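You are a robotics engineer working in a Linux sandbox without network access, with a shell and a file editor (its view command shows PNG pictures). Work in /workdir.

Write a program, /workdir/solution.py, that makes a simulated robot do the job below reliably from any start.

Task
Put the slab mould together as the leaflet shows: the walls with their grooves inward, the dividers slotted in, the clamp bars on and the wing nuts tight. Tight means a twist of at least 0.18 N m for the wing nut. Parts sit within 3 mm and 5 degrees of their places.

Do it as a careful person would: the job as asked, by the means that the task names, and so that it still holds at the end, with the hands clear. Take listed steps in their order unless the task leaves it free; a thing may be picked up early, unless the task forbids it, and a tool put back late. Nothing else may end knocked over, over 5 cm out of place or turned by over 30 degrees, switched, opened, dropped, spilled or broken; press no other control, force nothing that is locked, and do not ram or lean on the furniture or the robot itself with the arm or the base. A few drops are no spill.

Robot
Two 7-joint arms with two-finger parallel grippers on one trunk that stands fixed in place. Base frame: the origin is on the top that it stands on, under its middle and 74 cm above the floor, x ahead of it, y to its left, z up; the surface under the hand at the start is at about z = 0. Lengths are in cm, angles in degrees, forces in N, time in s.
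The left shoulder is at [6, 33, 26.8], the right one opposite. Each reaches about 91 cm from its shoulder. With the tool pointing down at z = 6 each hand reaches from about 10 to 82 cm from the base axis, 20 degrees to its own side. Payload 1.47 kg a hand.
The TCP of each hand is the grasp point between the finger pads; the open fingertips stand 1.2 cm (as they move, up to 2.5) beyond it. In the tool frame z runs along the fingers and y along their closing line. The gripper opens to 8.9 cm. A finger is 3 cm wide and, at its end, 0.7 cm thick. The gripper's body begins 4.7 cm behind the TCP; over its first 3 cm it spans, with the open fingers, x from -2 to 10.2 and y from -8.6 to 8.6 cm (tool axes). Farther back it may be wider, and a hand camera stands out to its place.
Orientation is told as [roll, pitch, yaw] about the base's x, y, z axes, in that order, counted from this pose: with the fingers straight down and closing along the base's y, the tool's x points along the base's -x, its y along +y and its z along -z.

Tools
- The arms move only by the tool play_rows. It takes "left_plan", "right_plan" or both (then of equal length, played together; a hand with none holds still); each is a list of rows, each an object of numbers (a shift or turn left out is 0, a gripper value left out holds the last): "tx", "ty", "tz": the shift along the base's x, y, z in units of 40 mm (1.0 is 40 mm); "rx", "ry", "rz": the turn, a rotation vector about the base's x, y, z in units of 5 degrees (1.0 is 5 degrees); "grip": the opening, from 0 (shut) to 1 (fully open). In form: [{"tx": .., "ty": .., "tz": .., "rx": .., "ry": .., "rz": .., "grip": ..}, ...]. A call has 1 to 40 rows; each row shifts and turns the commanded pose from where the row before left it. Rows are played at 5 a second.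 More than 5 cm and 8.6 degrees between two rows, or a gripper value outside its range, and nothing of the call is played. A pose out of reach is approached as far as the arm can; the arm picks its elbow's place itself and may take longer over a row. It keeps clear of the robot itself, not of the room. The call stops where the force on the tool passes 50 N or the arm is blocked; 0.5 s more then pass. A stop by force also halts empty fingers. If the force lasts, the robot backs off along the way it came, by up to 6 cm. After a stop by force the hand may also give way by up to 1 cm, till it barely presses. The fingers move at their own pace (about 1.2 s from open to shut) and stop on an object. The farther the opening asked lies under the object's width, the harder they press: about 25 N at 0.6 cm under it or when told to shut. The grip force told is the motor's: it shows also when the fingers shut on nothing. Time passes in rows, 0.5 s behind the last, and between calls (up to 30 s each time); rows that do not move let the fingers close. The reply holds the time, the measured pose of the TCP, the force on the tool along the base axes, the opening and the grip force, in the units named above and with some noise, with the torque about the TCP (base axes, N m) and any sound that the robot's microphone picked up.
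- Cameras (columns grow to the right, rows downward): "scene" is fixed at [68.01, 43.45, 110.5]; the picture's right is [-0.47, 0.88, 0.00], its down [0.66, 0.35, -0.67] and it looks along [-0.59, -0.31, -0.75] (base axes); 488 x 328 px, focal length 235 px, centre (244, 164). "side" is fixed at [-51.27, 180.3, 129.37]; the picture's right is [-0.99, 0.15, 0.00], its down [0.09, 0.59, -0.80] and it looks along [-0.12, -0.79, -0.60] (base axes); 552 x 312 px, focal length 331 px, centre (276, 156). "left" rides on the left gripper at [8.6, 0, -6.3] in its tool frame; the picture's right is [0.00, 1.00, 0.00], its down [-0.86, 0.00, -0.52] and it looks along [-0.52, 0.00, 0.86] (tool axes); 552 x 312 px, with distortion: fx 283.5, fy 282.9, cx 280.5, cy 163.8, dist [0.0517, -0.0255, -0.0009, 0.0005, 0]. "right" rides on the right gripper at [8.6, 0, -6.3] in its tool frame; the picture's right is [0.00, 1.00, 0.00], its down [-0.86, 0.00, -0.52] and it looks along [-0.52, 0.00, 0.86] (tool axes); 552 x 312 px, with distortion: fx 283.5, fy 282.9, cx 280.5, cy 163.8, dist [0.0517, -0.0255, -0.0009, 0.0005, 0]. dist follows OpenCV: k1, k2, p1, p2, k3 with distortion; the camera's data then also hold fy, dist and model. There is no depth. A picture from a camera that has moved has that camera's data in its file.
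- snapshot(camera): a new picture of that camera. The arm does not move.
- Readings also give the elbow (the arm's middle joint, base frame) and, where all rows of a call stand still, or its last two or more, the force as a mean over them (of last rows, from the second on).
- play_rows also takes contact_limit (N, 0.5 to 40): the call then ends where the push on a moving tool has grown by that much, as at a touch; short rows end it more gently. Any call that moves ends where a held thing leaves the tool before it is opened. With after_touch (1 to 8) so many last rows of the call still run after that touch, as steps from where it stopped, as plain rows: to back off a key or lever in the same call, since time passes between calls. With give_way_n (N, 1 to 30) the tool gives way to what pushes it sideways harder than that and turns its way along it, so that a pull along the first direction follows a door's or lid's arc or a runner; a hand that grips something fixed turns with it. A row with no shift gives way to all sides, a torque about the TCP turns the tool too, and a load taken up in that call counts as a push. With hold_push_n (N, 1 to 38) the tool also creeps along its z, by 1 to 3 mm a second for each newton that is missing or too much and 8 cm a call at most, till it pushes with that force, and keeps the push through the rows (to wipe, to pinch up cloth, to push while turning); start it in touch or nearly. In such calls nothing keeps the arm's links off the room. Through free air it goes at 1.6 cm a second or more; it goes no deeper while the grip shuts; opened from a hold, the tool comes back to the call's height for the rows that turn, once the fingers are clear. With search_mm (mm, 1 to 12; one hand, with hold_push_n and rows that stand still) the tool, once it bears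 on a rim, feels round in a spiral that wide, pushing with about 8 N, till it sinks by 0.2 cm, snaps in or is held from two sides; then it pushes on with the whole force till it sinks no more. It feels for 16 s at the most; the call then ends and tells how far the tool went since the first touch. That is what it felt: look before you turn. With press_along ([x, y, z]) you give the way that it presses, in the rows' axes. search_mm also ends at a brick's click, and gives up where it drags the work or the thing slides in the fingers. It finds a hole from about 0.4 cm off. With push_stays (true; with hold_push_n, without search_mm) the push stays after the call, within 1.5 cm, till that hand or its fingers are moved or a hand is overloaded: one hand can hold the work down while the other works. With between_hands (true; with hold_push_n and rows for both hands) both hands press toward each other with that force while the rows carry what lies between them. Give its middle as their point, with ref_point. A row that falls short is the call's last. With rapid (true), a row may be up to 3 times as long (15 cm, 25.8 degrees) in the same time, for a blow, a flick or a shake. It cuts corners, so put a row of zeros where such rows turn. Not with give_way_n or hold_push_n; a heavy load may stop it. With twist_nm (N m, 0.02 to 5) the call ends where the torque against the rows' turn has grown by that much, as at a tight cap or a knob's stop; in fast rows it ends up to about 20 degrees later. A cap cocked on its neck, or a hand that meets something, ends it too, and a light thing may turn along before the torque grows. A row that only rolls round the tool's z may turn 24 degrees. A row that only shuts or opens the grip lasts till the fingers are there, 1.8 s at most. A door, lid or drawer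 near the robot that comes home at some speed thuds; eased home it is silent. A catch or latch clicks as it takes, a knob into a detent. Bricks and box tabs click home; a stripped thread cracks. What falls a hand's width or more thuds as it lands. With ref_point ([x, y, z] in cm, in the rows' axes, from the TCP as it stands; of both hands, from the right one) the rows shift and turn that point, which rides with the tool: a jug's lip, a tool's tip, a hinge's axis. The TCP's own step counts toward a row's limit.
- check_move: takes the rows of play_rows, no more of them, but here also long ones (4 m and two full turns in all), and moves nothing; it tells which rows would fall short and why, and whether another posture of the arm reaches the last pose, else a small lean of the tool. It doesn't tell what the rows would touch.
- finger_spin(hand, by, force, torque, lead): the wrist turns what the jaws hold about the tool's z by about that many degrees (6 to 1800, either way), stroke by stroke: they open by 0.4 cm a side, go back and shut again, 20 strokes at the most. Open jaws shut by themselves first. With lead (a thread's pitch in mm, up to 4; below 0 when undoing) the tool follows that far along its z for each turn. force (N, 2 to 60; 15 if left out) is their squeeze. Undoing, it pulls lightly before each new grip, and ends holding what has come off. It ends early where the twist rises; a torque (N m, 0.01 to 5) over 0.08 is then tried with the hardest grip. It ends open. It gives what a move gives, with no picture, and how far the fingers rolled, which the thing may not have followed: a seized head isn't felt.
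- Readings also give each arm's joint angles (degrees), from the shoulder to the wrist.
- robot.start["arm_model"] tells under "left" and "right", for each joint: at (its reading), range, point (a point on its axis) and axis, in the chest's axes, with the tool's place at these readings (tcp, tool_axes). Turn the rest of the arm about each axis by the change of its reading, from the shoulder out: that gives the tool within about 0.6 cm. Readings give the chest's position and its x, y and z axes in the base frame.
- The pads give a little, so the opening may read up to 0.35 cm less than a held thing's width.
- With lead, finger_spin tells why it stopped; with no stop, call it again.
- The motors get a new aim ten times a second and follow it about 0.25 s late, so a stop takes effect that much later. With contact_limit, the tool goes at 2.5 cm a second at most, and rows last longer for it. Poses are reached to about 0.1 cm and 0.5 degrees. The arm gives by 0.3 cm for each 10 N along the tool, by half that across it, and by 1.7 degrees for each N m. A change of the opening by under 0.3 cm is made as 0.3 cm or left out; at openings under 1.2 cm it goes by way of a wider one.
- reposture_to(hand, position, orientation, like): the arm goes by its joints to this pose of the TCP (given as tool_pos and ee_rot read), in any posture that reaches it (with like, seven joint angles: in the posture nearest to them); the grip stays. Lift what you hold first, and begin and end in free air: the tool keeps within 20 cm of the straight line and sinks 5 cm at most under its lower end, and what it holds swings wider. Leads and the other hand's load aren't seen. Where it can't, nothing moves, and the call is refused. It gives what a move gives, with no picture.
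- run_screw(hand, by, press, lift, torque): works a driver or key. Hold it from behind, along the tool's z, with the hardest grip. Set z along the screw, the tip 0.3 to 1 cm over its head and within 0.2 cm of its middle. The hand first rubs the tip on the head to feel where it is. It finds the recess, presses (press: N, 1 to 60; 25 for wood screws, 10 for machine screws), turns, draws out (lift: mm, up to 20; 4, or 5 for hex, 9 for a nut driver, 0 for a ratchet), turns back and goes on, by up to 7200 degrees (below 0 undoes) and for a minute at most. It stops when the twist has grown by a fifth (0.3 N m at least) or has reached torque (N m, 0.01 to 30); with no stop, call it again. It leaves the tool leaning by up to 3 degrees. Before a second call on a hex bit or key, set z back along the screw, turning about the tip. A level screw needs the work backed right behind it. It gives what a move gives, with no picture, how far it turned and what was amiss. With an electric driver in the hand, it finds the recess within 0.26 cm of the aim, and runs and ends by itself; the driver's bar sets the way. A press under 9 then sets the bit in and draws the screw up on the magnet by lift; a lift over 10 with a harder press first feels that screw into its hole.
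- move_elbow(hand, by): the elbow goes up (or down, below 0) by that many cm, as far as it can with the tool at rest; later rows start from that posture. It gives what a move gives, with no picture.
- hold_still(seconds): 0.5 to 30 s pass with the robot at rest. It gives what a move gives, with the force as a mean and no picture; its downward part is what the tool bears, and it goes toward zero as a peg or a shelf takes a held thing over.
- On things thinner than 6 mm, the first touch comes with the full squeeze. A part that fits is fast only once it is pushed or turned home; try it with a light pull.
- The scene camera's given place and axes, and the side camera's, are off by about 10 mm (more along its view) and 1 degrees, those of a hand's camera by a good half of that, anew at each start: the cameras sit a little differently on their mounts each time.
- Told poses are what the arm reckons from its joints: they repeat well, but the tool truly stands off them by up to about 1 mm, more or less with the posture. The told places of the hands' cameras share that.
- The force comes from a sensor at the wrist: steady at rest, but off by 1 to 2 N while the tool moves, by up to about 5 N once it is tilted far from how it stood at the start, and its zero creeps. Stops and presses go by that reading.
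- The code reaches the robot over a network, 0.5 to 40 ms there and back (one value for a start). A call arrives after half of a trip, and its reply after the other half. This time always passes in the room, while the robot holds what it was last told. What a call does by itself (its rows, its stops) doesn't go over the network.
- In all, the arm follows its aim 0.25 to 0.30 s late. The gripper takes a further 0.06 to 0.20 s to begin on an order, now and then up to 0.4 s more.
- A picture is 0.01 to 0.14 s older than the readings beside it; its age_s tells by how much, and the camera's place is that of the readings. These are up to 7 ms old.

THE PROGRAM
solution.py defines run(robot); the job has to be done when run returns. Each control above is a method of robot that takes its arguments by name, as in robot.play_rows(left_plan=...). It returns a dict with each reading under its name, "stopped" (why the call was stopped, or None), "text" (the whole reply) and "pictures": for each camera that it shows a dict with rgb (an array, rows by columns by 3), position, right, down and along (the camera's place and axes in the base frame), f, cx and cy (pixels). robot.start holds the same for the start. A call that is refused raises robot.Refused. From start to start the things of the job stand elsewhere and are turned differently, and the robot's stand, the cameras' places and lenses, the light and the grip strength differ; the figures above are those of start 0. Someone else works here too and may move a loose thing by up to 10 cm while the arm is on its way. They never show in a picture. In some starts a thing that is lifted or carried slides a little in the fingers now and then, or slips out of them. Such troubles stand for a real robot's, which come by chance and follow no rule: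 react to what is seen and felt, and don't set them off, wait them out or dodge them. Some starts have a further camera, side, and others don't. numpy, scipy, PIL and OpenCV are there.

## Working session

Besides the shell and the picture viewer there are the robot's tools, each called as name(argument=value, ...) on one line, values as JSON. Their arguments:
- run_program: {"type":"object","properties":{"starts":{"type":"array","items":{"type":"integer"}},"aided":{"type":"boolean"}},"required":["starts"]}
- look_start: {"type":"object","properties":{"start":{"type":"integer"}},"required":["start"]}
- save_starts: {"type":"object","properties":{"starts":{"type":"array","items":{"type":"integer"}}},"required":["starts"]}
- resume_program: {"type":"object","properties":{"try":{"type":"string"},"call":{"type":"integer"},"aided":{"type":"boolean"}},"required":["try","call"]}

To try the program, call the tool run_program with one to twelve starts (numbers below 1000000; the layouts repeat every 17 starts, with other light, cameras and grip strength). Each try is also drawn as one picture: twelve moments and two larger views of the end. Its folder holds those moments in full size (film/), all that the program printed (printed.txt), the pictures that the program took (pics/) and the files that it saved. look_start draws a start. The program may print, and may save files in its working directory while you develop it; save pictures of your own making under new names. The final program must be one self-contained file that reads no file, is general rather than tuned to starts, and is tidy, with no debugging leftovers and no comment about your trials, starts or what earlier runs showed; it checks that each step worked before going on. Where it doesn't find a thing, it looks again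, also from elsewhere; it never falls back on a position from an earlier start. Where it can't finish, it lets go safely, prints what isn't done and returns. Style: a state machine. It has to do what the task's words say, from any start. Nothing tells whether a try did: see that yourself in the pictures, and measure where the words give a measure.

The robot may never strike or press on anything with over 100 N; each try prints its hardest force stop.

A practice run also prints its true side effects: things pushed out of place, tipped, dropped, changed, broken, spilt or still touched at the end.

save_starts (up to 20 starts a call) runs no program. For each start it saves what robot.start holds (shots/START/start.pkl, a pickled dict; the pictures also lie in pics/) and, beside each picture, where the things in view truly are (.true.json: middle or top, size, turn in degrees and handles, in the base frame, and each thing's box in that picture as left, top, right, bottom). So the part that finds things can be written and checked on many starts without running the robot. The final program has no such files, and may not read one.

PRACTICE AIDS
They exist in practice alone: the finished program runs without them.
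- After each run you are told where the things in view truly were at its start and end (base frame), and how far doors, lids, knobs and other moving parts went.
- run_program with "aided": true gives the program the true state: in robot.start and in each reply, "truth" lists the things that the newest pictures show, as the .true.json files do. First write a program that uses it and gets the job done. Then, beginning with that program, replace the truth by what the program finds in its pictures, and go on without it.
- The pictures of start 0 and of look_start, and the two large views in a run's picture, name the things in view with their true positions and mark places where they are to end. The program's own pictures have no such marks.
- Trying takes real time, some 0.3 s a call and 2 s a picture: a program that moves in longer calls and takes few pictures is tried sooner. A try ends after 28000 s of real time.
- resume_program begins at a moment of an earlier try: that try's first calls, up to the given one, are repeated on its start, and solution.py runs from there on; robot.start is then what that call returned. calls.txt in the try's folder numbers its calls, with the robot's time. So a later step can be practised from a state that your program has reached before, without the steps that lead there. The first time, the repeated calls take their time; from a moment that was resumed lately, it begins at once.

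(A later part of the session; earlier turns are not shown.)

```bash
cd /workdir && cat src/d_parts.py src/e_camera.py
```

```text
# ---------------------------------------------------------------- the parts

PLATE_TOP = 2.0
FLOOR_TOP = 2.6
RIM = 7.0
STUD_TOP = 9.4
THREAD_TOP = 8.8
THREAD_PITCH = 0.1
STUDS = [(x, y) for x in (9.0, -9.0) for y in (11.0, -11.0)]
RAIL_AT, RAIL_WIDTH = 9.845, 0.76
HOLDER_TOP = 0.8
GROOVE_DEPTH = 0.4
CELL = 2.87

# Mixes of red, green and blue in which a top face is brighter than what lies beside it.
WHITE_TINT = np.array([0.0, 0.3, 1.0])
WOOD_TINT = np.array([1.0, 0.0, -0.6])
BLUE_TINT = np.array([-1.2, 1.0, 0.7])
RED_TINT = np.array([1.0, -1.0, 0.0])


def sides_of(corners):
    return zip(corners, corners[1:] + corners[:1])


def rectangle(x0, x1, y0, y1):
    return [(x0, y0), (x1, y0), (x1, y1), (x0, y1)]


class Outline:
    """Points along the edges of faces that are level in a frame.

    Each face is (corners anticlockwise, z, depth of its flank, tint, radius of its edges).
    The gaps are points at which a groove or a slot breaks the faces.
    """

    def __init__(self, faces, frame=Pose(), gaps=()):
        samples = []
        for corners, z, *looks in faces:
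            for start, end in sides_of(corners):
                start, end = frame(np.r_[start, z]), frame(np.r_[end, z])
                length, along = np.linalg.norm(end - start), unit(end - start)
                count = max(1, round(length / (0.06 if length < 1.5 else 0.15 if length < 3 else 0.25)))
                for at in (np.arange(count) + 0.5) * length / count:
                    samples.append((start + at * along, along, min(at, length - at), *looks))
        self.points, self.along, self.inset, self.depth, self.tint, self.radius = map(np.array, zip(*samples))
        self.normal = frame.R[:, 2]
        self.gaps = frame(np.reshape(gaps, (-1, 3)))
        self.outward = np.cross(self.along, self.normal)

    def seen_from(self, eye):
        """Where the rounded edges show to an eye."""
        rays = eye - self.points
        angle = np.minimum(np.arctan2(rays @ self.normal, -(rays * self.outward).sum(1)), 1.15)[:, None]
        return self.points - self.radius[:, None] * ((1 - np.sin(angle)) * self.outward
                                                     + (1 - np.cos(angle)) * self.normal)


def prism(loops, thickness, tint, frame, gaps=(), radius=0.07):
    """Outlines of the four long sides of a flat shape, whose loops lie in a frame's middle plane."""
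    half, outlines = max(y for _, y in loops[0]), []
    for _ in range(2):
        outlines.append(Outline([(loop, thickness / 2, thickness, tint, radius) for loop in loops], frame,
                                [(x, y, thickness / 2) for x, y in gaps]))
        runs = [rectangle(end[0], start[0], -thickness / 2, thickness / 2)
                for start, end in sides_of(loops[0]) if start[1] == end[1] == half]
        outlines.append(Outline([(run, half, 2 * half, tint, radius) for run in runs], frame @ Pose(R=spin(-90 * X)),
                                [(x, share * thickness, half) for x, y in gaps if y > 0 for share in (-0.2, 0.2)]))
        loops = [[(x, -y) for x, y in loop[::-1]] for loop in loops]
        gaps = [(x, -y) for x, y in gaps]
        frame = frame @ Pose(R=spin(180 * X))
    return outlines


def notched(length, width, thickness, notches, depth, tint, frame):
    """Outlines of a block with notches, given as (place, width), in its +y side."""
    top = width / 2
    corners = [(-length / 2, top), (-length / 2, -top), (length / 2, -top), (length / 2, top)]
    for place, gap in sorted(notches, reverse=True):
        high, low = place + gap / 2, place - gap / 2
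        corners += [(high, top), (high, top - depth), (low, top - depth), (low, top)]
    gaps = [(place, top - share * depth) for place, _ in notches for share in (0.4, 0.6)]
    return prism([corners], thickness, tint, frame, gaps)


class Kind:
    """The shape of a part: x along its length, z up, the origin in the middle of its foot."""

    def __init__(self, name, size, outlines, half_turns=(), boxes=None, grooves=()):
        self.name, self.outlines, self.grooves = name, outlines, grooves
        self.size = np.array(size, float)
        self.length, self.width, self.height = size
        self.middle = self.height / 2 * Z
        self.boxes = boxes or Boxes(self.middle, np.eye(3), self.size / 2)
        self.symmetries = [Pose()] + [Pose().turned(180 * axis, self.middle) for axis in half_turns]


def wall(name, length, grooves):
    """A wall whose grooves face its +y."""
    outlines = notched(length, 1.2, 5.0, grooves, GROOVE_DEPTH, WOOD_TINT, Pose(2.5 * Z))
    return Kind(name, (length, 1.2, 5.0), outlines, [Y],
                grooves=[(place, 0.6 - GROOVE_DEPTH, 0) for place, _ in grooves])


def divider(name, length, slots, slots_face):
    frame = Pose(2.2 * Z, spin(90 * slots_face * X))
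    outlines = notched(length, 4.4, 0.4, [(place, 0.52) for place in slots], 2.2, BLUE_TINT, frame)
    return Kind(name, (length, 0.4, 4.4), outlines, [Z])


def clamp_bar():
    holes = [[(x + 0.39 * math.cos(a), -0.39 * math.sin(a)) for a in np.arange(12) * math.pi / 6] for x in (-11, 11)]
    shape = rectangle(-12.2, 12.2, -1.1, 1.1)
    return Kind("clamp bar", (24.4, 2.2, 1.2), prism([shape] + holes, 1.2, RED_TINT, Pose(0.6 * Z)), [X, Y, Z])


def wing_nut():
    boxes = Boxes.spanning((-0.8, 0.8, -0.75, 0.75, 0, 1.1), (-1.77, 1.77, -0.18, 0.18, 0.5, 2.1))
    return Kind("wing nut", (3.54, 0.37, 2.1), [], [Z], boxes)


def nut_pieces():
    """Corners of a wing nut's hub and of its two wings."""
    wing = [(0.75, 0.3), (1.2, 0.3), (1.72, 0.62), (1.76, 1.85), (1.5, 2.1), (1.0, 2.1), (0.85, 1.9), (0.6, 1.1)]
    hub = [radius * direction(angle) + z * Z for radius, z in ((0.87, 0), (0.6, 1.1)) for angle in range(0, 360, 45)]
    return np.array([hub] + [[(side * x, y, z) for x, z in wing for y in (0.16, -0.16)] for side in (1, -1)])


def mould_base():
    ledges = [(-7.475, 7.475, y - RAIL_WIDTH / 2, y + RAIL_WIDTH / 2) for y in (-RAIL_AT, RAIL_AT)]
    ledges += [(x - 0.44, x + 0.44, y - 0.98, y + 0.98) for x in (-11.315, 11.315) for y in (-8.8, 8.8)]
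    levels = [((-12.165, 12.165, -12.36, 12.36), 0.0, PLATE_TOP, WOOD_TINT, 0.15),
              ((-8.345, 8.345, -8.145, 8.145), PLATE_TOP, FLOOR_TOP, WHITE_TINT, 0.07)]
    levels += [(ledge, PLATE_TOP, PLATE_TOP + 0.8, WOOD_TINT, 0.07) for ledge in ledges]
    spans = [span + (low, high) for span, low, high, _, _ in levels]
    spans += [(x - 0.3, x + 0.3, y - 0.3, y + 0.3, PLATE_TOP, STUD_TOP) for x, y in STUDS]
    faces = [(rectangle(*span), high, high - low, tint, radius) for span, low, high, tint, radius in levels]
    return Kind("base", (24.4, 24.8, PLATE_TOP), [Outline(faces)], [Z], Boxes.spanning(*spans))


BASE = mould_base()
LONG_WALL = wall("long wall", 21.6, [(-9.0, 1.32), (-CELL, 0.52), (CELL, 0.52), (9.0, 1.32)])
SHORT_WALL = wall("short wall", 17.08, [(0.0, 0.52)])
TWO_SLOT = divider("two-slot divider", 17.48, [-CELL, CELL], 1)
ONE_SLOT = divider("one-slot divider", 17.08, [0.0], -1)
BAR = clamp_bar()
NUT = wing_nut()
NUT_PIECES = nut_pieces()


class Thing:
    """A part, where it is, and the views in which it was found there."""

    def __init__(self, kind, pose):
        self.kind, self.pose = kind, pose
        self.views = []

    def relabel(self, axes=np.diag(Z)):
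        """Of the poses that look the same, takes the one nearest to given axes, or else the most upright one."""
        poses = [self.pose @ symmetry for symmetry in self.kind.symmetries]
        self.pose = max(poses, key=lambda pose: round((pose.R * axes).sum(), 3))

    @property
    def stance(self):
        """The level frame in the part's middle."""
        return flat(*self.middle, self.pose.yaw)

    @property
    def boxes(self):
        return self.kind.boxes.placed(self.pose)

    @property
    def middle(self):
        return self.pose(self.kind.middle)

    @property
    def outline(self):
        """The outline of the side that faces up."""
        return max(self.kind.outlines, key=lambda outline: self.pose.R[2] @ outline.normal)


# ---------------------------------------------------------------- pictures

class Eye:
    """What has been learnt about a hand's camera: how it sits on its mount, and its colour cast."""

    def __init__(self):
        self.error = np.zeros(6)
        self.balance = np.ones(3, np.float32)

    @property
    def correction(self):
        return Pose(self.error[:3], spin(self.error[3:]))


class View:
    """One picture of a hand's camera, with the robot's parts that stood in its way."""

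    def __init__(self, picture, eye, robot_boxes):
        self.rgb = np.asarray(picture["rgb"], np.uint8)
        self.eye, self.robot_boxes = eye, robot_boxes
        axes = np.c_[picture["right"], picture["down"], picture["along"]]
        self.told = Pose(picture["position"], Rotation.from_matrix(axes).as_matrix())
        self.focal = np.array([picture["f"], picture.get("fy", picture["f"])], float)
        self.centre = np.array([picture["cx"], picture["cy"]], float) - 0.5
        self.lens = np.array(picture.get("dist", np.zeros(5)), float)
        self.size = np.array(self.rgb.shape[1::-1])

    @property
    def pose(self):
        return self.told @ self.eye.correction

    def colours(self, blur=0.7):
        return cv2.GaussianBlur(self.rgb * self.eye.balance, (0, 0), blur)

    def project(self, points):
        """Pixels of points; those behind the camera or far off its axis land outside the picture."""
        local = self.pose.local(points)
        x, y = np.moveaxis(local[..., :2] / np.maximum(local[..., 2:], 1e-3), -1, 0)
        k1, k2, p1, p2, k3 = self.lens
        r2 = np.minimum(x * x + y * y, 2.0)
        gain = 1 + r2 * (k1 + r2 * (k2 + r2 * k3))
        bent = np.stack([x * gain + 2 * p1 * x * y + p2 * (r2 + 2 * x * x),
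                         y * gain + 2 * p2 * x * y + p1 * (r2 + 2 * y * y)], -1)
        return np.where((r2 < 2.0)[..., None], bent * self.focal + self.centre, -1000.0)

    def within(self, pixels, border=2.0):
        return ((pixels > border) & (pixels < self.size - 1 - border)).all(-1)

    def free_mask(self, others=Boxes()):
        """1 where neither the robot nor one of the other boxes is in the picture."""
        mask = np.pad(np.ones(self.size[::-1] - 4, np.float32), 2)
        for corners in self.pose.local((self.robot_boxes + others).corners()):
            front, back = corners[corners[:, 2] > 0.5], corners[corners[:, 2] <= 0.5]
            if len(front):
                cuts = [a + (b - a) * (a[2] - 0.5) / (a[2] - b[2]) for a in front for b in back]
                points = np.vstack([front] + cuts)
                pixels = points[:, :2] / points[:, 2:] * self.focal * 1.015 + self.centre
                cv2.fillConvexPoly(mask, cv2.convexHull(pixels.round().astype(np.int32)), 0.0)
        return mask


def sample(image, pixels, how=cv2.INTER_LINEAR):
    """Values of an image at pixels given as a table (rows, columns, 2)."""
    return cv2.remap(image, pixels.astype(np.float32), None, how)


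# ---------------------------------------------------------------- fitting edges

GLARE = 0.17  # pixels by which a bright face seems larger than it is


class Match:
    """The edges in a view that lie nearest to a thing's outline."""

    def __init__(self, view, colours, thing, blockers, reach):
        outline, camera = thing.outline, view.pose
        edges = outline.seen_from(thing.pose.local(camera.p))
        points = thing.pose(edges)
        at = view.project(points)
        along = view.project(thing.pose(edges + 0.05 * outline.along)) - at
        scale = np.linalg.norm(along, axis=1) / 0.05 + 1e-9
        along /= 0.05 * scale[:, None]
        normal = along[:, ::-1] * [-1, 1]
        outward = view.project(thing.pose(edges + 0.05 * outline.outward)) - at
        normal *= np.sign((normal * outward).sum(1))[:, None]
        foot = view.project(thing.pose(edges - outline.depth[:, None] * outline.normal))
        flank = ((foot - at) * normal).sum(1)
        usable = view.within(at, reach + 3) & ((flank < 0.3) | (flank > 6))
        usable &= (outline.inset * scale > 2) | (outline.inset > 0.08) & (scale > 12) & (outline.inset * scale > 1.2)
        keep = np.flatnonzero(usable)
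        blockers = blockers + view.robot_boxes + thing.boxes.grown(-0.03)
        keep = keep[~blockers.hide(thing.pose(outline.points[keep]), camera.p)]
        self.index, self.points = keep, points[keep]
        self.crosswise = np.abs(outline.along[keep, 0]) < 0.7
        self.offset, self.strength = self._search(colours, at[keep], normal[keep], along[keep],
                                                  outline.tint[keep], reach)
        local, normal = camera.local(self.points), normal[keep]
        pull = np.c_[normal, -(normal * local[:, :2]).sum(1) / local[:, 2]] * view.focal[0] / local[:, 2:]
        self.pull = pull @ camera.R.T

    @staticmethod
    def _search(colours, at, normal, along, tint, reach):
        """Offset in pixels and strength of the best step across each point."""
        if not len(at):
            return np.zeros(0), np.zeros(0)
        offsets = np.arange(-round(2 * reach) - 2, round(2 * reach) + 3) / 2
        line = at[:, None] + offsets[:, None] * normal[:, None]
        profile = sum(sample(colours, line + side * along[:, None], cv2.INTER_CUBIC) for side in (-1, 0, 1)) / 3
        step = profile[:, :-2] - profile[:, 2:]
        size = np.linalg.norm(step, axis=2) * ((step * tint[:, None]).sum(2) > 0)
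        before, peak, after = size[:, :-2], size[:, 1:-1], size[:, 2:]
        offsets = offsets[2:-2]
        merit = peak * ((peak >= before) & (peak > after) & (before > 0) & (after > 0))
        best = np.arange(len(at)), np.argmax(merit * np.exp(-(offsets / reach) ** 2), 1)
        bend = np.minimum(before[best] - 2 * peak[best] + after[best], -1e-6)
        between = np.clip(0.25 * (before[best] - after[best]) / bend, -0.5, 0.5)
        return offsets[best[1]] + between - GLARE, merit[best]

    @property
    def hits(self):
        return (np.abs(self.offset) < 0.8) & (self.strength > 3)

    def rates(self, centre, axes):
        """How the outline's pixels move with a shift (cm) and a turn (degrees) in these axes."""
        return np.c_[self.pull @ axes, np.radians(np.cross(self.points - centre, self.pull)) @ axes]


class Group:
    """Things that a fit moves as one, and how far they may be off: 3 shifts and 3 turns in given axes."""

    def __init__(self, things, doubt, frame=None):
        self.things, self.doubt = list(things), np.maximum(np.array(doubt, float), 1e-4)
        self.frame = frame or self.things[0].pose
        self.total = np.zeros(6)
        self.seen, self.hits = np.zeros((2, 2))
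        self.spread = self.doubt

    def move(self, step):
        motion = self.frame @ Pose(step[:3], spin(step[3:])) @ self.frame.inv()
        for thing in self.things:
            thing.pose = motion @ thing.pose
        self.total += step

    @property
    def quality(self):
        """Share of the outline in sight that was found in its place."""
        return self.hits.sum() / max(self.seen.sum(), 20)

    @property
    def ends_quality(self):
        """The same for the edges that run across, which alone tell the place lengthwise."""
        return (self.hits[1] + 1) / (self.seen[1] + 2)

    @property
    def found(self):
        return self.quality > 0.5 and self.ends_quality > 0.3


RESTING = (1.0, 1.0, 0.0, 0.0, 0.0, 4.0)
MOUNT_DOUBT = np.array([0.6, 0.6, 1.2, 0.7, 0.7, 0.7])
COARSE, FINE = (7, 5, 3, 2, 1.5), (3, 2, 1.5)


def fit(views, groups, scenery=(), eyes=(), reaches=COARSE):
    """Moves the groups, and corrects the eyes, till the outlines lie on the edges in the views."""
    pictures = [view.colours() for view in views]
    moving = [thing for group in groups for thing in group.things]
    everything = moving + [thing for thing in scenery if thing not in moving]
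    doubt = np.concatenate([group.doubt for group in groups] + [MOUNT_DOUBT] * len(eyes))
    for reach in reaches:
        tables, offsets, weights = [], [], []
        for place, group in enumerate(groups):
            group.seen, group.hits = np.zeros((2, 2))
            for thing in (thing for thing in group.things if thing.kind.outlines):
                blockers = joined(other.boxes for other in everything if other is not thing).grown(0.15)
                for view, colours in zip(views, pictures):
                    match = Match(view, colours, thing, blockers, reach)
                    table = np.zeros((len(match.points), len(doubt)))
                    table[:, 6 * place:6 * place + 6] = match.rates(group.frame.p, group.frame.R)
                    if view.eye in eyes:
                        first = 6 * (len(groups) + eyes.index(view.eye))
                        table[:, first:first + 6] = -match.rates(view.pose.p, view.pose.R)
                    tables.append(table)
                    offsets.append(match.offset)
                    weights.append(np.clip((match.strength - 2) / 8, 0, 1) / 0.5 ** 2)
                    group.seen += np.bincount(match.crosswise, minlength=2)
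                    group.hits += np.bincount(match.crosswise, match.hits, 2)
        table, offset, weight = np.vstack(tables), np.concatenate(offsets), np.concatenate(weights)
        total = np.concatenate([group.total for group in groups] + [eye.error for eye in eyes])
        step = np.zeros(len(doubt))
        for scale in np.geomspace(reach, reach / 5, 5):
            trust = weight / (1 + ((offset - table @ step) / scale) ** 2)
            normal = table.T @ (table * trust[:, None]) + np.diag(doubt ** -2)
            step = np.linalg.solve(normal, table.T @ (trust * offset) - total / doubt ** 2)
        spread = np.sqrt(np.diag(np.linalg.inv(normal))).reshape(-1, 6)
        for group, own, own_spread in zip(groups, step.reshape(-1, 6), spread):
            group.move(own)
            group.spread = own_spread
        for eye, own in zip(eyes, step.reshape(-1, 6)[len(groups):]):
            eye.error = eye.error + own
```

```bash
cd /workdir && cat src/f_find.py src/f_strays.py src/fa_mould.py
```

```text
# ---------------------------------------------------------------- finding things

def warmth(colours):
    return (colours[..., 0] - colours[..., 2]) / (colours[..., 0] + colours[..., 2] + 10)


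def not_brown(colours):
    return -np.clip(warmth(colours), 0, 0.4)


def paleness(colours):
    high, low = colours.max(-1), colours.min(-1)
    return np.clip(low / (high + 5), 0.55, 0.85) + 0.1 * np.log(low + 20)


def tinted(tint):
    return lambda colours: np.log(np.maximum(colours @ tint.astype(np.float32), 0) + 25)


class TopView:
    """A feature of the pictures, gathered on a level plane."""

    def __init__(self, views, feature, frame, halves, step, hiding=Boxes()):
        self.frame, self.step = frame, step
        self.counts = np.round(np.array(halves) / step).astype(int)
        xs, ys = (np.arange(-count, count + 1) * step for count in self.counts)
        points = frame(np.stack(np.meshgrid(xs, ys, [0.0]), -1)[:, :, 0])
        total, self.weight = np.zeros((2, len(ys), len(xs)), np.float32)
        for view in views:
            pixels = view.project(points)
            rays = view.pose.p - points
            trust = sample(view.free_mask(hiding), pixels) * (30 * rays[..., 2] / (rays * rays).sum(-1)) ** 2
            total += trust * sample(feature(view.colours()), pixels)
            self.weight += trust
        known = self.weight > 0.01
        self.values = total / np.maximum(self.weight, 1e-6)
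        self.values[~known] = np.median(self.values[known]) if known.any() else 0

    def place(self, column, line):
        return self.frame(np.r_[(np.array([column, line]) - self.counts) * self.step, 0])

    def search(self, pairs, angles, count, apart=2.0):
        """Best places for a pattern of patches (x, y, length, width): in each pair the first outshines the second."""
        side = int(np.hypot(*self.counts)) + 1
        border = int(max(max(abs(x), abs(y)) for pair in pairs for x, y, _, _ in pair) / self.step) + 1
        inner, found = 2 * side + 1, []
        for angle in angles:
            turn = spin(angle * Z)[:2, :2]
            warp = np.c_[turn, self.counts - turn @ np.full(2, side + border)]
            turned = cv2.warpAffine(self.values, warp, (inner + 2 * border,) * 2, borderMode=cv2.BORDER_REPLICATE,
                                    flags=cv2.INTER_LINEAR | cv2.WARP_INVERSE_MAP)
            means = {size: cv2.blur(turned, tuple(2 * int(extent / self.step / 2) + 1 for extent in size))
                     for size in {patch[2:] for pair in pairs for patch in pair}}

            def mean(patch):
                left, top = (border + round(at / self.step) for at in patch[:2])
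                return means[patch[2:]][top:top + inner, left:left + inner]

            steps = [mean(bright) - mean(dark) for bright, dark in pairs]
            score = 0.75 * functools.reduce(cv2.min, steps) + 0.25 / len(steps) * sum(steps)
            for _ in range(count):
                _, best, _, at = cv2.minMaxLoc(score)
                cv2.circle(score, at, round(apart / self.step), -9.0, -1)
                centre = self.place(*warp @ np.r_[np.add(at, border), 1])
                found.append((best, Pose(centre, self.frame.R @ spin(angle * Z))))
        best_apart = []
        for score, pose in sorted(found, key=lambda each: -each[0]):
            if all(np.linalg.norm(pose.p - other.p) > apart for _, other in best_apart):
                best_apart.append((score, pose))
                if len(best_apart) == count:
                    break
        return best_apart


def strip_pattern(length, width):
    """A strip that outshines its sides, third by third, and what lies beyond its ends."""
    third, core, flank = length / 3, 0.7 * width, 0.5
    pairs = [((x * third, 0, third, core), (x * third, side * (width / 2 + 0.45), third, flank))
             for x in (-1, 0, 1) for side in (-1, 1)]
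    return pairs + [((end * (length / 2 - 0.7), 0, 0.8, core), (end * (length / 2 + 0.7), 0, 0.8, core))
                    for end in (-1, 1)]


def find_base(views):
    """The base, roughly and up to a quarter turn: a pale square within a brown frame."""
    pairs = [((7 * x, 7 * y) + size, (10.3 * x, 10.3 * y) + size)
             for x, y, size in ((1, 0, (2, 13)), (-1, 0, (2, 13)), (0, 1, (13, 2)), (0, -1, (13, 2)))]
    plan = TopView(views, not_brown, flat(30, 0, FLOOR_TOP), (70, 100), 0.4)
    score, pose = plan.search(pairs, np.arange(0, 90, 3), 1)[0]
    return pose.at_height(0) if score > 0.12 else None


def find_leaflet(views, base):
    """The middle of the leaflet's foot, with y pointing away from the reader."""
    pairs = [((x, 1.2, 13, 1.2), (x, -0.9, 13, 0.8)) for x in (-13.5, 0, 13.5)]
    pairs += [((end * 19, 1.5, 2.4, 2), (end * 23.5, 0.5, 2.4, 2)) for end in (-1, 1)]
    plan = TopView(views, paleness, base, (40, 40), 0.4)
    score, pose = plan.search(pairs, np.arange(0, 360, 1.5), 1)[0]
    return pose if score > 0.05 else None


def leaflet_boxes(foot, left=-22.5, right=22.5):
    """A leaning leaflet with its stand."""
    sheet = Boxes.spanning((left, right, 0, 8, 0, 30)).placed(Pose(R=spin(-26.8 * X)))
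    return (sheet + Boxes.spanning((left, right, 12, 20, 0, 27))).placed(foot)


def wall_boxes(foot):
    """The room's wall behind the leaflet, and its window sill."""
    return Boxes.spanning((-200, 200, 17.5, 40, 0, 150), (-200, 200, 8.5, 20, 29, 37)).placed(foot)


def white_balance(views, base, eye):
    """Learns a camera's colour cast from the mould's white floor."""
    grid = np.linspace(-6, 6, 9)
    points = base(np.stack(np.meshgrid(grid, grid, [FLOOR_TOP]), -1).reshape(-1, 3))
    seen = [np.zeros((0, 3))]
    for view in views:
        if view.eye is eye:
            pixels = view.project(points)[None]
            seen.append(sample(view.rgb, pixels)[sample(view.free_mask(), pixels) > 0.99])
    seen = np.vstack(seen)
    seen = seen[(seen.max(1) < 250) & (seen.min(1) > 60)]
    if len(seen) > 20:
        eye.balance = np.median(seen.mean(1, keepdims=True) / seen, 0).astype(np.float32)


def notch_evidence(views, thing, scenery):
    """How clearly the grooves or slots show that a part would have on its upper side."""
    gaps = thing.outline.gaps
    if not len(gaps):
        return 0.13
    feature = tinted(thing.outline.tint[0])
    blockers = joined(other.boxes for other in scenery if other is not thing)
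    points = thing.pose(np.r_[gaps, gaps + 1.2 * X, gaps - 1.2 * X])
    total = weight = 0.0
    for view in views:
        pixels = view.project(points)
        usable = view.within(pixels) & ~(blockers + view.robot_boxes).hide(points, view.pose.p)
        usable = usable.reshape(3, -1).all(0)
        if usable.any():
            values = sample(feature(view.colours(0.3)), pixels[None]).reshape(3, -1)
            trust = np.linalg.norm(thing.pose.p - view.pose.p) ** -4
            total += trust * (values[1:].mean(0) - values[0])[usable].sum()
            weight += trust * usable.sum()
    return total / weight if weight else 0.0


def right_way_round(views, thing, kinds, axes, scenery):
    """Of the parts that have a thing's shape, half turned or not, the one whose notches show best."""
    poses = [thing.pose] + [thing.pose @ Pose().turned(180 * axis, thing.kind.middle) for axis in axes]
    options = [Thing(kind, pose) for kind in kinds for pose in poses]
    log('    notches', [round(notch_evidence(views, option, scenery), 2) for option in options])
    return max(options, key=lambda option: notch_evidence(views, option, scenery))


LOOSE = (1.0, 1.0, 0.3, 0.3, 1.0, 4.0)


def find_standing(views, kinds, frame, halves, scenery, count):
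    """Parts of like shape that stand upright on a level frame."""
    kind, found = kinds[0], []
    plan = TopView(views, tinted(kind.outlines[0].tint[0]), frame.raised(kind.height), halves, 0.15)
    for score, pose in plan.search(strip_pattern(kind.length, kind.width), np.arange(0, 180, 1.5), count):
        thing = Thing(kind, pose.raised(-kind.height))
        group = Group([thing], LOOSE)
        fit(views, [group], scenery, reaches=FINE)
        log('  standing', kind.name, '%.2f %.2f' % (score, group.quality), thing.pose.p, round(thing.pose.yaw, 1))
        apart = joined(other.boxes for other in scenery).distance(thing.boxes) > -0.1
        if score > 0.15 and group.found and apart:
            found.append(right_way_round(views, thing, kinds, [Z], scenery))
    return found


class Holder:
    """The holder of a row of parts: a plate with pegs, which begins by the rim's width before the first part."""

    def __init__(self, parts, bench, width, rim):
        first = min(parts, key=lambda part: abs(bench.local(part.pose.p)[0]))
        frame = flat(*first.pose.p, heading(first.pose.R[:, 0] * np.sign(first.pose.R[:, 0] @ bench.R[:, 1])))
        away = -np.sign(frame.local(bench.p)[1])
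        near, far = -rim * away, (width - rim) * away
        self.boxes = Boxes.spanning((-17, 11, near, far, -HOLDER_TOP, -0.1)).placed(frame)
        for part in parts:
            half = part.kind.width / 2 + 0.65
            self.boxes += Boxes.spanning(*[(x - 0.75, x + 0.75, -half, half, 0, 1.1) for x in (-5.5, 5.5)]).placed(part.pose)
        self.free_spots = list(frame([(x, y, 0) for x in (-11.5, 0) for y in np.linspace(near, far, 5)[1:-1]]))
        self.beyond = Boxes.spanning((-22, 16, far + 3.5 * away, far + 60 * away, -HOLDER_TOP, 5.4)).placed(frame)


# ---------------------------------------------------------------- finding parts that have fallen or been moved

def anneal(score, start, spread, rounds=12, count=300):
    """The best pose near a start by a narrowing random search; the spread holds 3 shifts and 3 turns."""
    chance = np.random.default_rng(0)
    mean, root = np.zeros(6), np.diag(np.array(spread, float))
    for _ in range(rounds):
        steps = mean + chance.standard_normal((count, 6)) @ root.T
        steps[0] = mean
        turns = Rotation.from_rotvec(steps[:, 3:], degrees=True).as_matrix()
        scores = score(start(steps[:, :3]), start.R @ turns)
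        elite = steps[np.argsort(-scores)[:count // 10]]
        root = np.linalg.cholesky(0.7 * np.cov(elite.T) + 0.3 * root @ root.T + 1e-8 * np.eye(6))
        mean = elite.mean(0)
    return scores.max(), start @ Pose(mean[:3], spin(mean[3:]))


def face_scorer(views, kind, width, depth, blur):
    """Scores poses of a part's middle by how much its upper face, so wide, outshines what lies around it."""
    feature, inset = tinted(kind.outlines[0].tint[0]), min(2 * blur, width / 2)
    images = [cv2.GaussianBlur(feature(view.colours()), (0, 0), 6 * blur) for view in views]
    masks = [view.free_mask() for view in views]
    edge = [(x, side * width / 2, 0, side) for x in np.linspace(-0.45, 0.45, 9) * kind.length for side in (1, -1)]
    edge += [(side * kind.length / 2, y * width, side, 0) for y in (-0.25, 0, 0.25) for side in (1, -1)]
    edge, outward = (np.c_[half, np.zeros(len(edge))] for half in np.hsplit(np.array(edge), 2))
    probes = np.r_[edge - inset * outward, edge + 2 * blur * outward] + depth / 2 * Z

    def score(centres, axes):
        points = centres[:, None] + probes @ axes.transpose(0, 2, 1)
        total = weight = 0.0
        for view, image, mask in zip(views, images, masks):
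            pixels = view.project(points)
            inside, outside = np.hsplit(sample(image, pixels), 2)
            free = np.minimum(*np.hsplit(sample(mask, pixels), 2))
            total, weight = total + free * np.tanh((inside - outside) / 0.3), weight + free
        return (total / (weight + 1)).mean(1)
    return score


ANYHOW = (1.0, 1.0, 1.0, 15.0, 6.0, 4.0)


def find_stray(views, kind, point, radius, scenery, fixtures, targets):
    """A list of one part that is not yet among the scenery, however it lies near a point or sits in a target; or none."""
    blockers = joined(thing.boxes for thing in scenery) + BENCH
    feature, trials = tinted(kind.outlines[0].tint[0]), []
    plans = [TopView(views, feature, flat(*point[:2], height), (radius + 12,) * 2, 0.2) for height in np.arange(1, 13, 1.6)]
    seats = [target.backed(-kind.height / 2) for target in targets]
    for quarter, width, depth in ((0, kind.width, kind.height), (90, kind.height, kind.width)):
        seeds = [seed for plan in plans
                 for seed in plan.search(strip_pattern(kind.length, 0.85 * width), np.arange(0, 180, 3), 4)]
        seeds = [pose.backed(depth / 2) for _, pose in sorted(seeds, key=lambda seed: -seed[0])]
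        seeds = [pose for pose in seeds if all(np.linalg.norm((pose.p - thing.middle)[:2]) > 1 for thing in scenery[1:])]
        rough, fine = (face_scorer(views, kind, width, depth, blur) for blur in (0.4, 0.2))
        seeds = [anneal(rough, seed, (1.0, 0.6, 1.0, 20 if width > 2 else 3, 7, 3), 7, 200)[1] for seed in seeds[:10]]
        for seed in seeds + ([] if quarter else seats):
            score, pose = anneal(fine, seed, (0.3, 0.2, 0.3, 8 if width > 2 else 3, 2, 1), 6, 150)
            trials.append((score, (pose @ Pose(R=spin(quarter * X))).backed(kind.height / 2)))
    found = []
    for score, pose in sorted(trials, key=lambda trial: -trial[0])[:6]:
        thing = Thing(kind, pose)
        fit(views, [Group([thing], ANYHOW, pose.backed(-kind.height / 2))], scenery)
        thing = right_way_round(views, thing, [kind], [X, Y, Z], scenery)
        group = Group([thing], ANYHOW, thing.pose.backed(-kind.height / 2))
        fit(views, [group], scenery, reaches=FINE)
        seated = any(np.all(np.abs(seat.local(thing.middle)) < (1.0, 0.6, 5.0)) for seat in seats)
        resting = blockers.distance(thing.boxes) > -0.35 and (blockers + fixtures).distance(thing.boxes) < 0.7
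        log('   stray %.2f q %.2f %.2f gap %.2f' % (score, group.quality, group.ends_quality, blockers.distance(thing.boxes)), seated, resting, thing.middle, thing.pose.R[2], group.spread)
        if group.found and (seated or resting) and notch_evidence(views, thing, scenery) > 0.07:
            thing.views = views
            found.append((score + group.quality, thing))
    return [thing for _, thing in sorted(found, key=lambda each: -each[0])[:1]]


# ---------------------------------------------------------------- following a part whose pose is nearly known

def refit(thing, views, doubt, frame, scenery=()):
    """Moves a part to where the views show it, by the doubt in a frame; tells whether they do."""
    others = [other for other in scenery if other is not thing]
    if thing.kind is NUT:
        sight = NutSight(views, thing.middle, joined(other.boxes for other in others))
        if not sight.views:
            return False
        pose = sight.adjust(thing.pose, doubt, frame)
        found = sight.quality(pose) > 0.5
        log('   refit nut q %.2f' % sight.quality(pose), len(sight.views), thing.pose.gap(pose))
    else:
        group = Group([Thing(thing.kind, thing.pose)], doubt, frame)
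        fit(views, [group], others)
        pose, found = group.things[0].pose, group.found
        log('   refit q %.2f %.2f' % (group.quality, group.ends_quality), group.seen, group.total, group.spread)
    if found:
        thing.pose = pose
    return found


def relocate(thing, view, scenery):
    """Takes a close view of a resting part into account; tells whether the part is still there."""
    if thing.kind is NUT:
        sight = NutSight([view] + thing.views, thing.middle, joined(t.boxes for t in scenery if t is not thing))
        if len(sight.views) > 1:
            before, thing.pose = thing.pose, sight.locate(thing.middle, 0.3)[1].pose
            thing.relabel(before.R)
    return refit(thing, [view], (1, 1, 0.03, 0, 0, 3), thing.stance, scenery)


# ---------------------------------------------------------------- the mould

STROKE_OPENING, STROKE_LIFT = 4.4, 4.0


class Place:
    """Where a part belongs on the base. From the entry height down to its home, it has only a fine play.

    The rests are spots of the mould on which the part can be set down level for a moment, the best first.
    """

    def __init__(self, kind, pose, entry, rests):
        self.kind, self.pose, self.entry, self.rests = kind, pose, entry, np.array(rests, float)
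        self.home = THREAD_TOP if kind is NUT else pose.p[2]
        self.turns = range(0, 360, 30) if kind is NUT else (0,) if kind.grooves else (0, 180)
        self.sweep = range(0, -211, -30) if kind is NUT else (0,)
        self.thing = None


def leaflet_steps():
    """The places of the parts, step by step as the leaflet shows them."""
    sides, ledge, bar_top = (1, -1), PLATE_TOP + 0.8, RIM + BAR.height
    return [[Place(LONG_WALL, flat(0, 8.8 * side, PLATE_TOP, 90 + 90 * side), ledge, [(0, 9.5 * side, ledge)])
             for side in sides],
            [Place(SHORT_WALL, flat(9.0 * side, 0, PLATE_TOP, 90 * side), RIM,
                   [(x * side, 0, z) for x, z in ((11.75, ledge), (-11.75, ledge), (-9.6, RIM), (9.7, RIM))])
             for side in sides],
            [Place(TWO_SLOT, flat(0, 0, FLOOR_TOP), RIM,
                   [(x, y, RIM) for x in (0, 4, -4) for y in (9, -9)] + [(0, 0.7, RIM)])],
            [Place(ONE_SLOT, flat(CELL * side, 0, FLOOR_TOP, 90), RIM, [(x * side, 0, RIM) for x in (9.2, -9.2, 3.6)])
             for side in sides],
            [Place(BAR, flat(9.0 * side, 0, RIM, 90), STUD_TOP, [(9.7 * side, 0, STUD_TOP)]) for side in sides],
            [Place(NUT, flat(x, y, bar_top), STUD_TOP, [(x, y - 3 * np.sign(y), bar_top)]) for x, y in STUDS]]


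class Mould:
    """The base and the parts that have been put on it. Each wing nut is tried for tightness twice, crosswise."""

    def __init__(self, pose):
        self.base = Thing(BASE, pose)
        self.level = 0.0
        self.steps = leaflet_steps()
        self.untried = [self.steps[-1][corner] for corner in (0, 3, 1, 2)] * 2

    @property
    def places(self):
        return [place for step in self.steps for place in step]

    @property
    def things(self):
        return [self.base] + [place.thing for place in self.places if place.thing]

    def open_places(self):
        """The empty places of the first step that isn't done."""
        return next(filter(None, ([place for place in step if not place.thing] for step in self.steps)), [])

    def target(self, place, turn=0):
        """The pose for a part, lined up with the grooves that take its ends."""
        pose = self.base.pose @ place.pose.turned(turn * Z)
        grooves = [thing.pose(groove) for thing in self.things for groove in thing.kind.grooves]
        ends = pose(np.outer((-0.5, 0.5), place.kind.length * X))
        near = [groove for end in ends for groove in grooves if np.linalg.norm((groove - end)[:2]) < 0.5]
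        if len(near) != 2:
            return pose
        return flat(*np.mean(near, 0)[:2], pose.p[2], heading(near[1] - near[0]))

    def move_to(self, pose):
        """Notes that the base stands at another pose, with all that is on it."""
        motion = pose @ self.base.pose.inv()
        for thing in self.things:
            thing.pose = motion @ thing.pose

    def measure(self, views, scenery, doubt=1.0):
        """Fits the mould as the leaflet shows it to new views, and then each part; returns the parts that don't show."""
        base = self.base.pose.at_height(self.level)
        places = [place for place in self.places if place.thing and place.kind.outlines]
        ideal = [Thing(BASE, base)] + [Thing(place.kind, base @ place.pose) for place in places]
        whole = Group(ideal, (doubt, doubt, 0.08, 0.07, 0.07, 3 * doubt))
        fit(views, [whole], [thing for thing in scenery if thing.kind is NUT or thing not in self.things])
        log('  mould q %.2f n %d' % (whole.quality, whole.seen.sum()), whole.total, whole.spread)
        if whole.quality < 0.5:
            raise MouldMoved("the mould is not where it was")
        self.move_to(flat(*ideal[0].pose.p, ideal[0].pose.yaw))
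        singles = [Group([place.thing], (0.05, 0.05, 0, 0, 0, 0.2)) for place in places]
        if singles:
            fit(views, singles, scenery, reaches=(2, 1.5))
        log('   singles', [(g.things[0].kind.name[:5], round(g.quality, 2), int(g.seen.sum()), g.total[[0, 1, 5]].round(3).tolist()) for g in singles])
        return [group.things[0] for group in singles if group.seen.sum() > 40 and group.quality < 0.4]

    def contains(self, place, thing):
        """Whether a part sits in a place; a wing nut need only be on its stud."""
        target = self.target(place)
        if thing.kind is NUT:
            return thing.pose.R[2, 2] > 0.9 and np.all(np.abs(thing.pose.p - target.p) < (0.35, 0.35, 1.0))
        gaps = [(thing.pose @ symmetry).gap(target) for symmetry in thing.kind.symmetries]
        return any(np.linalg.norm(shift) < 0.25 and np.linalg.norm(turn) < 3 for shift, turn in gaps)
```

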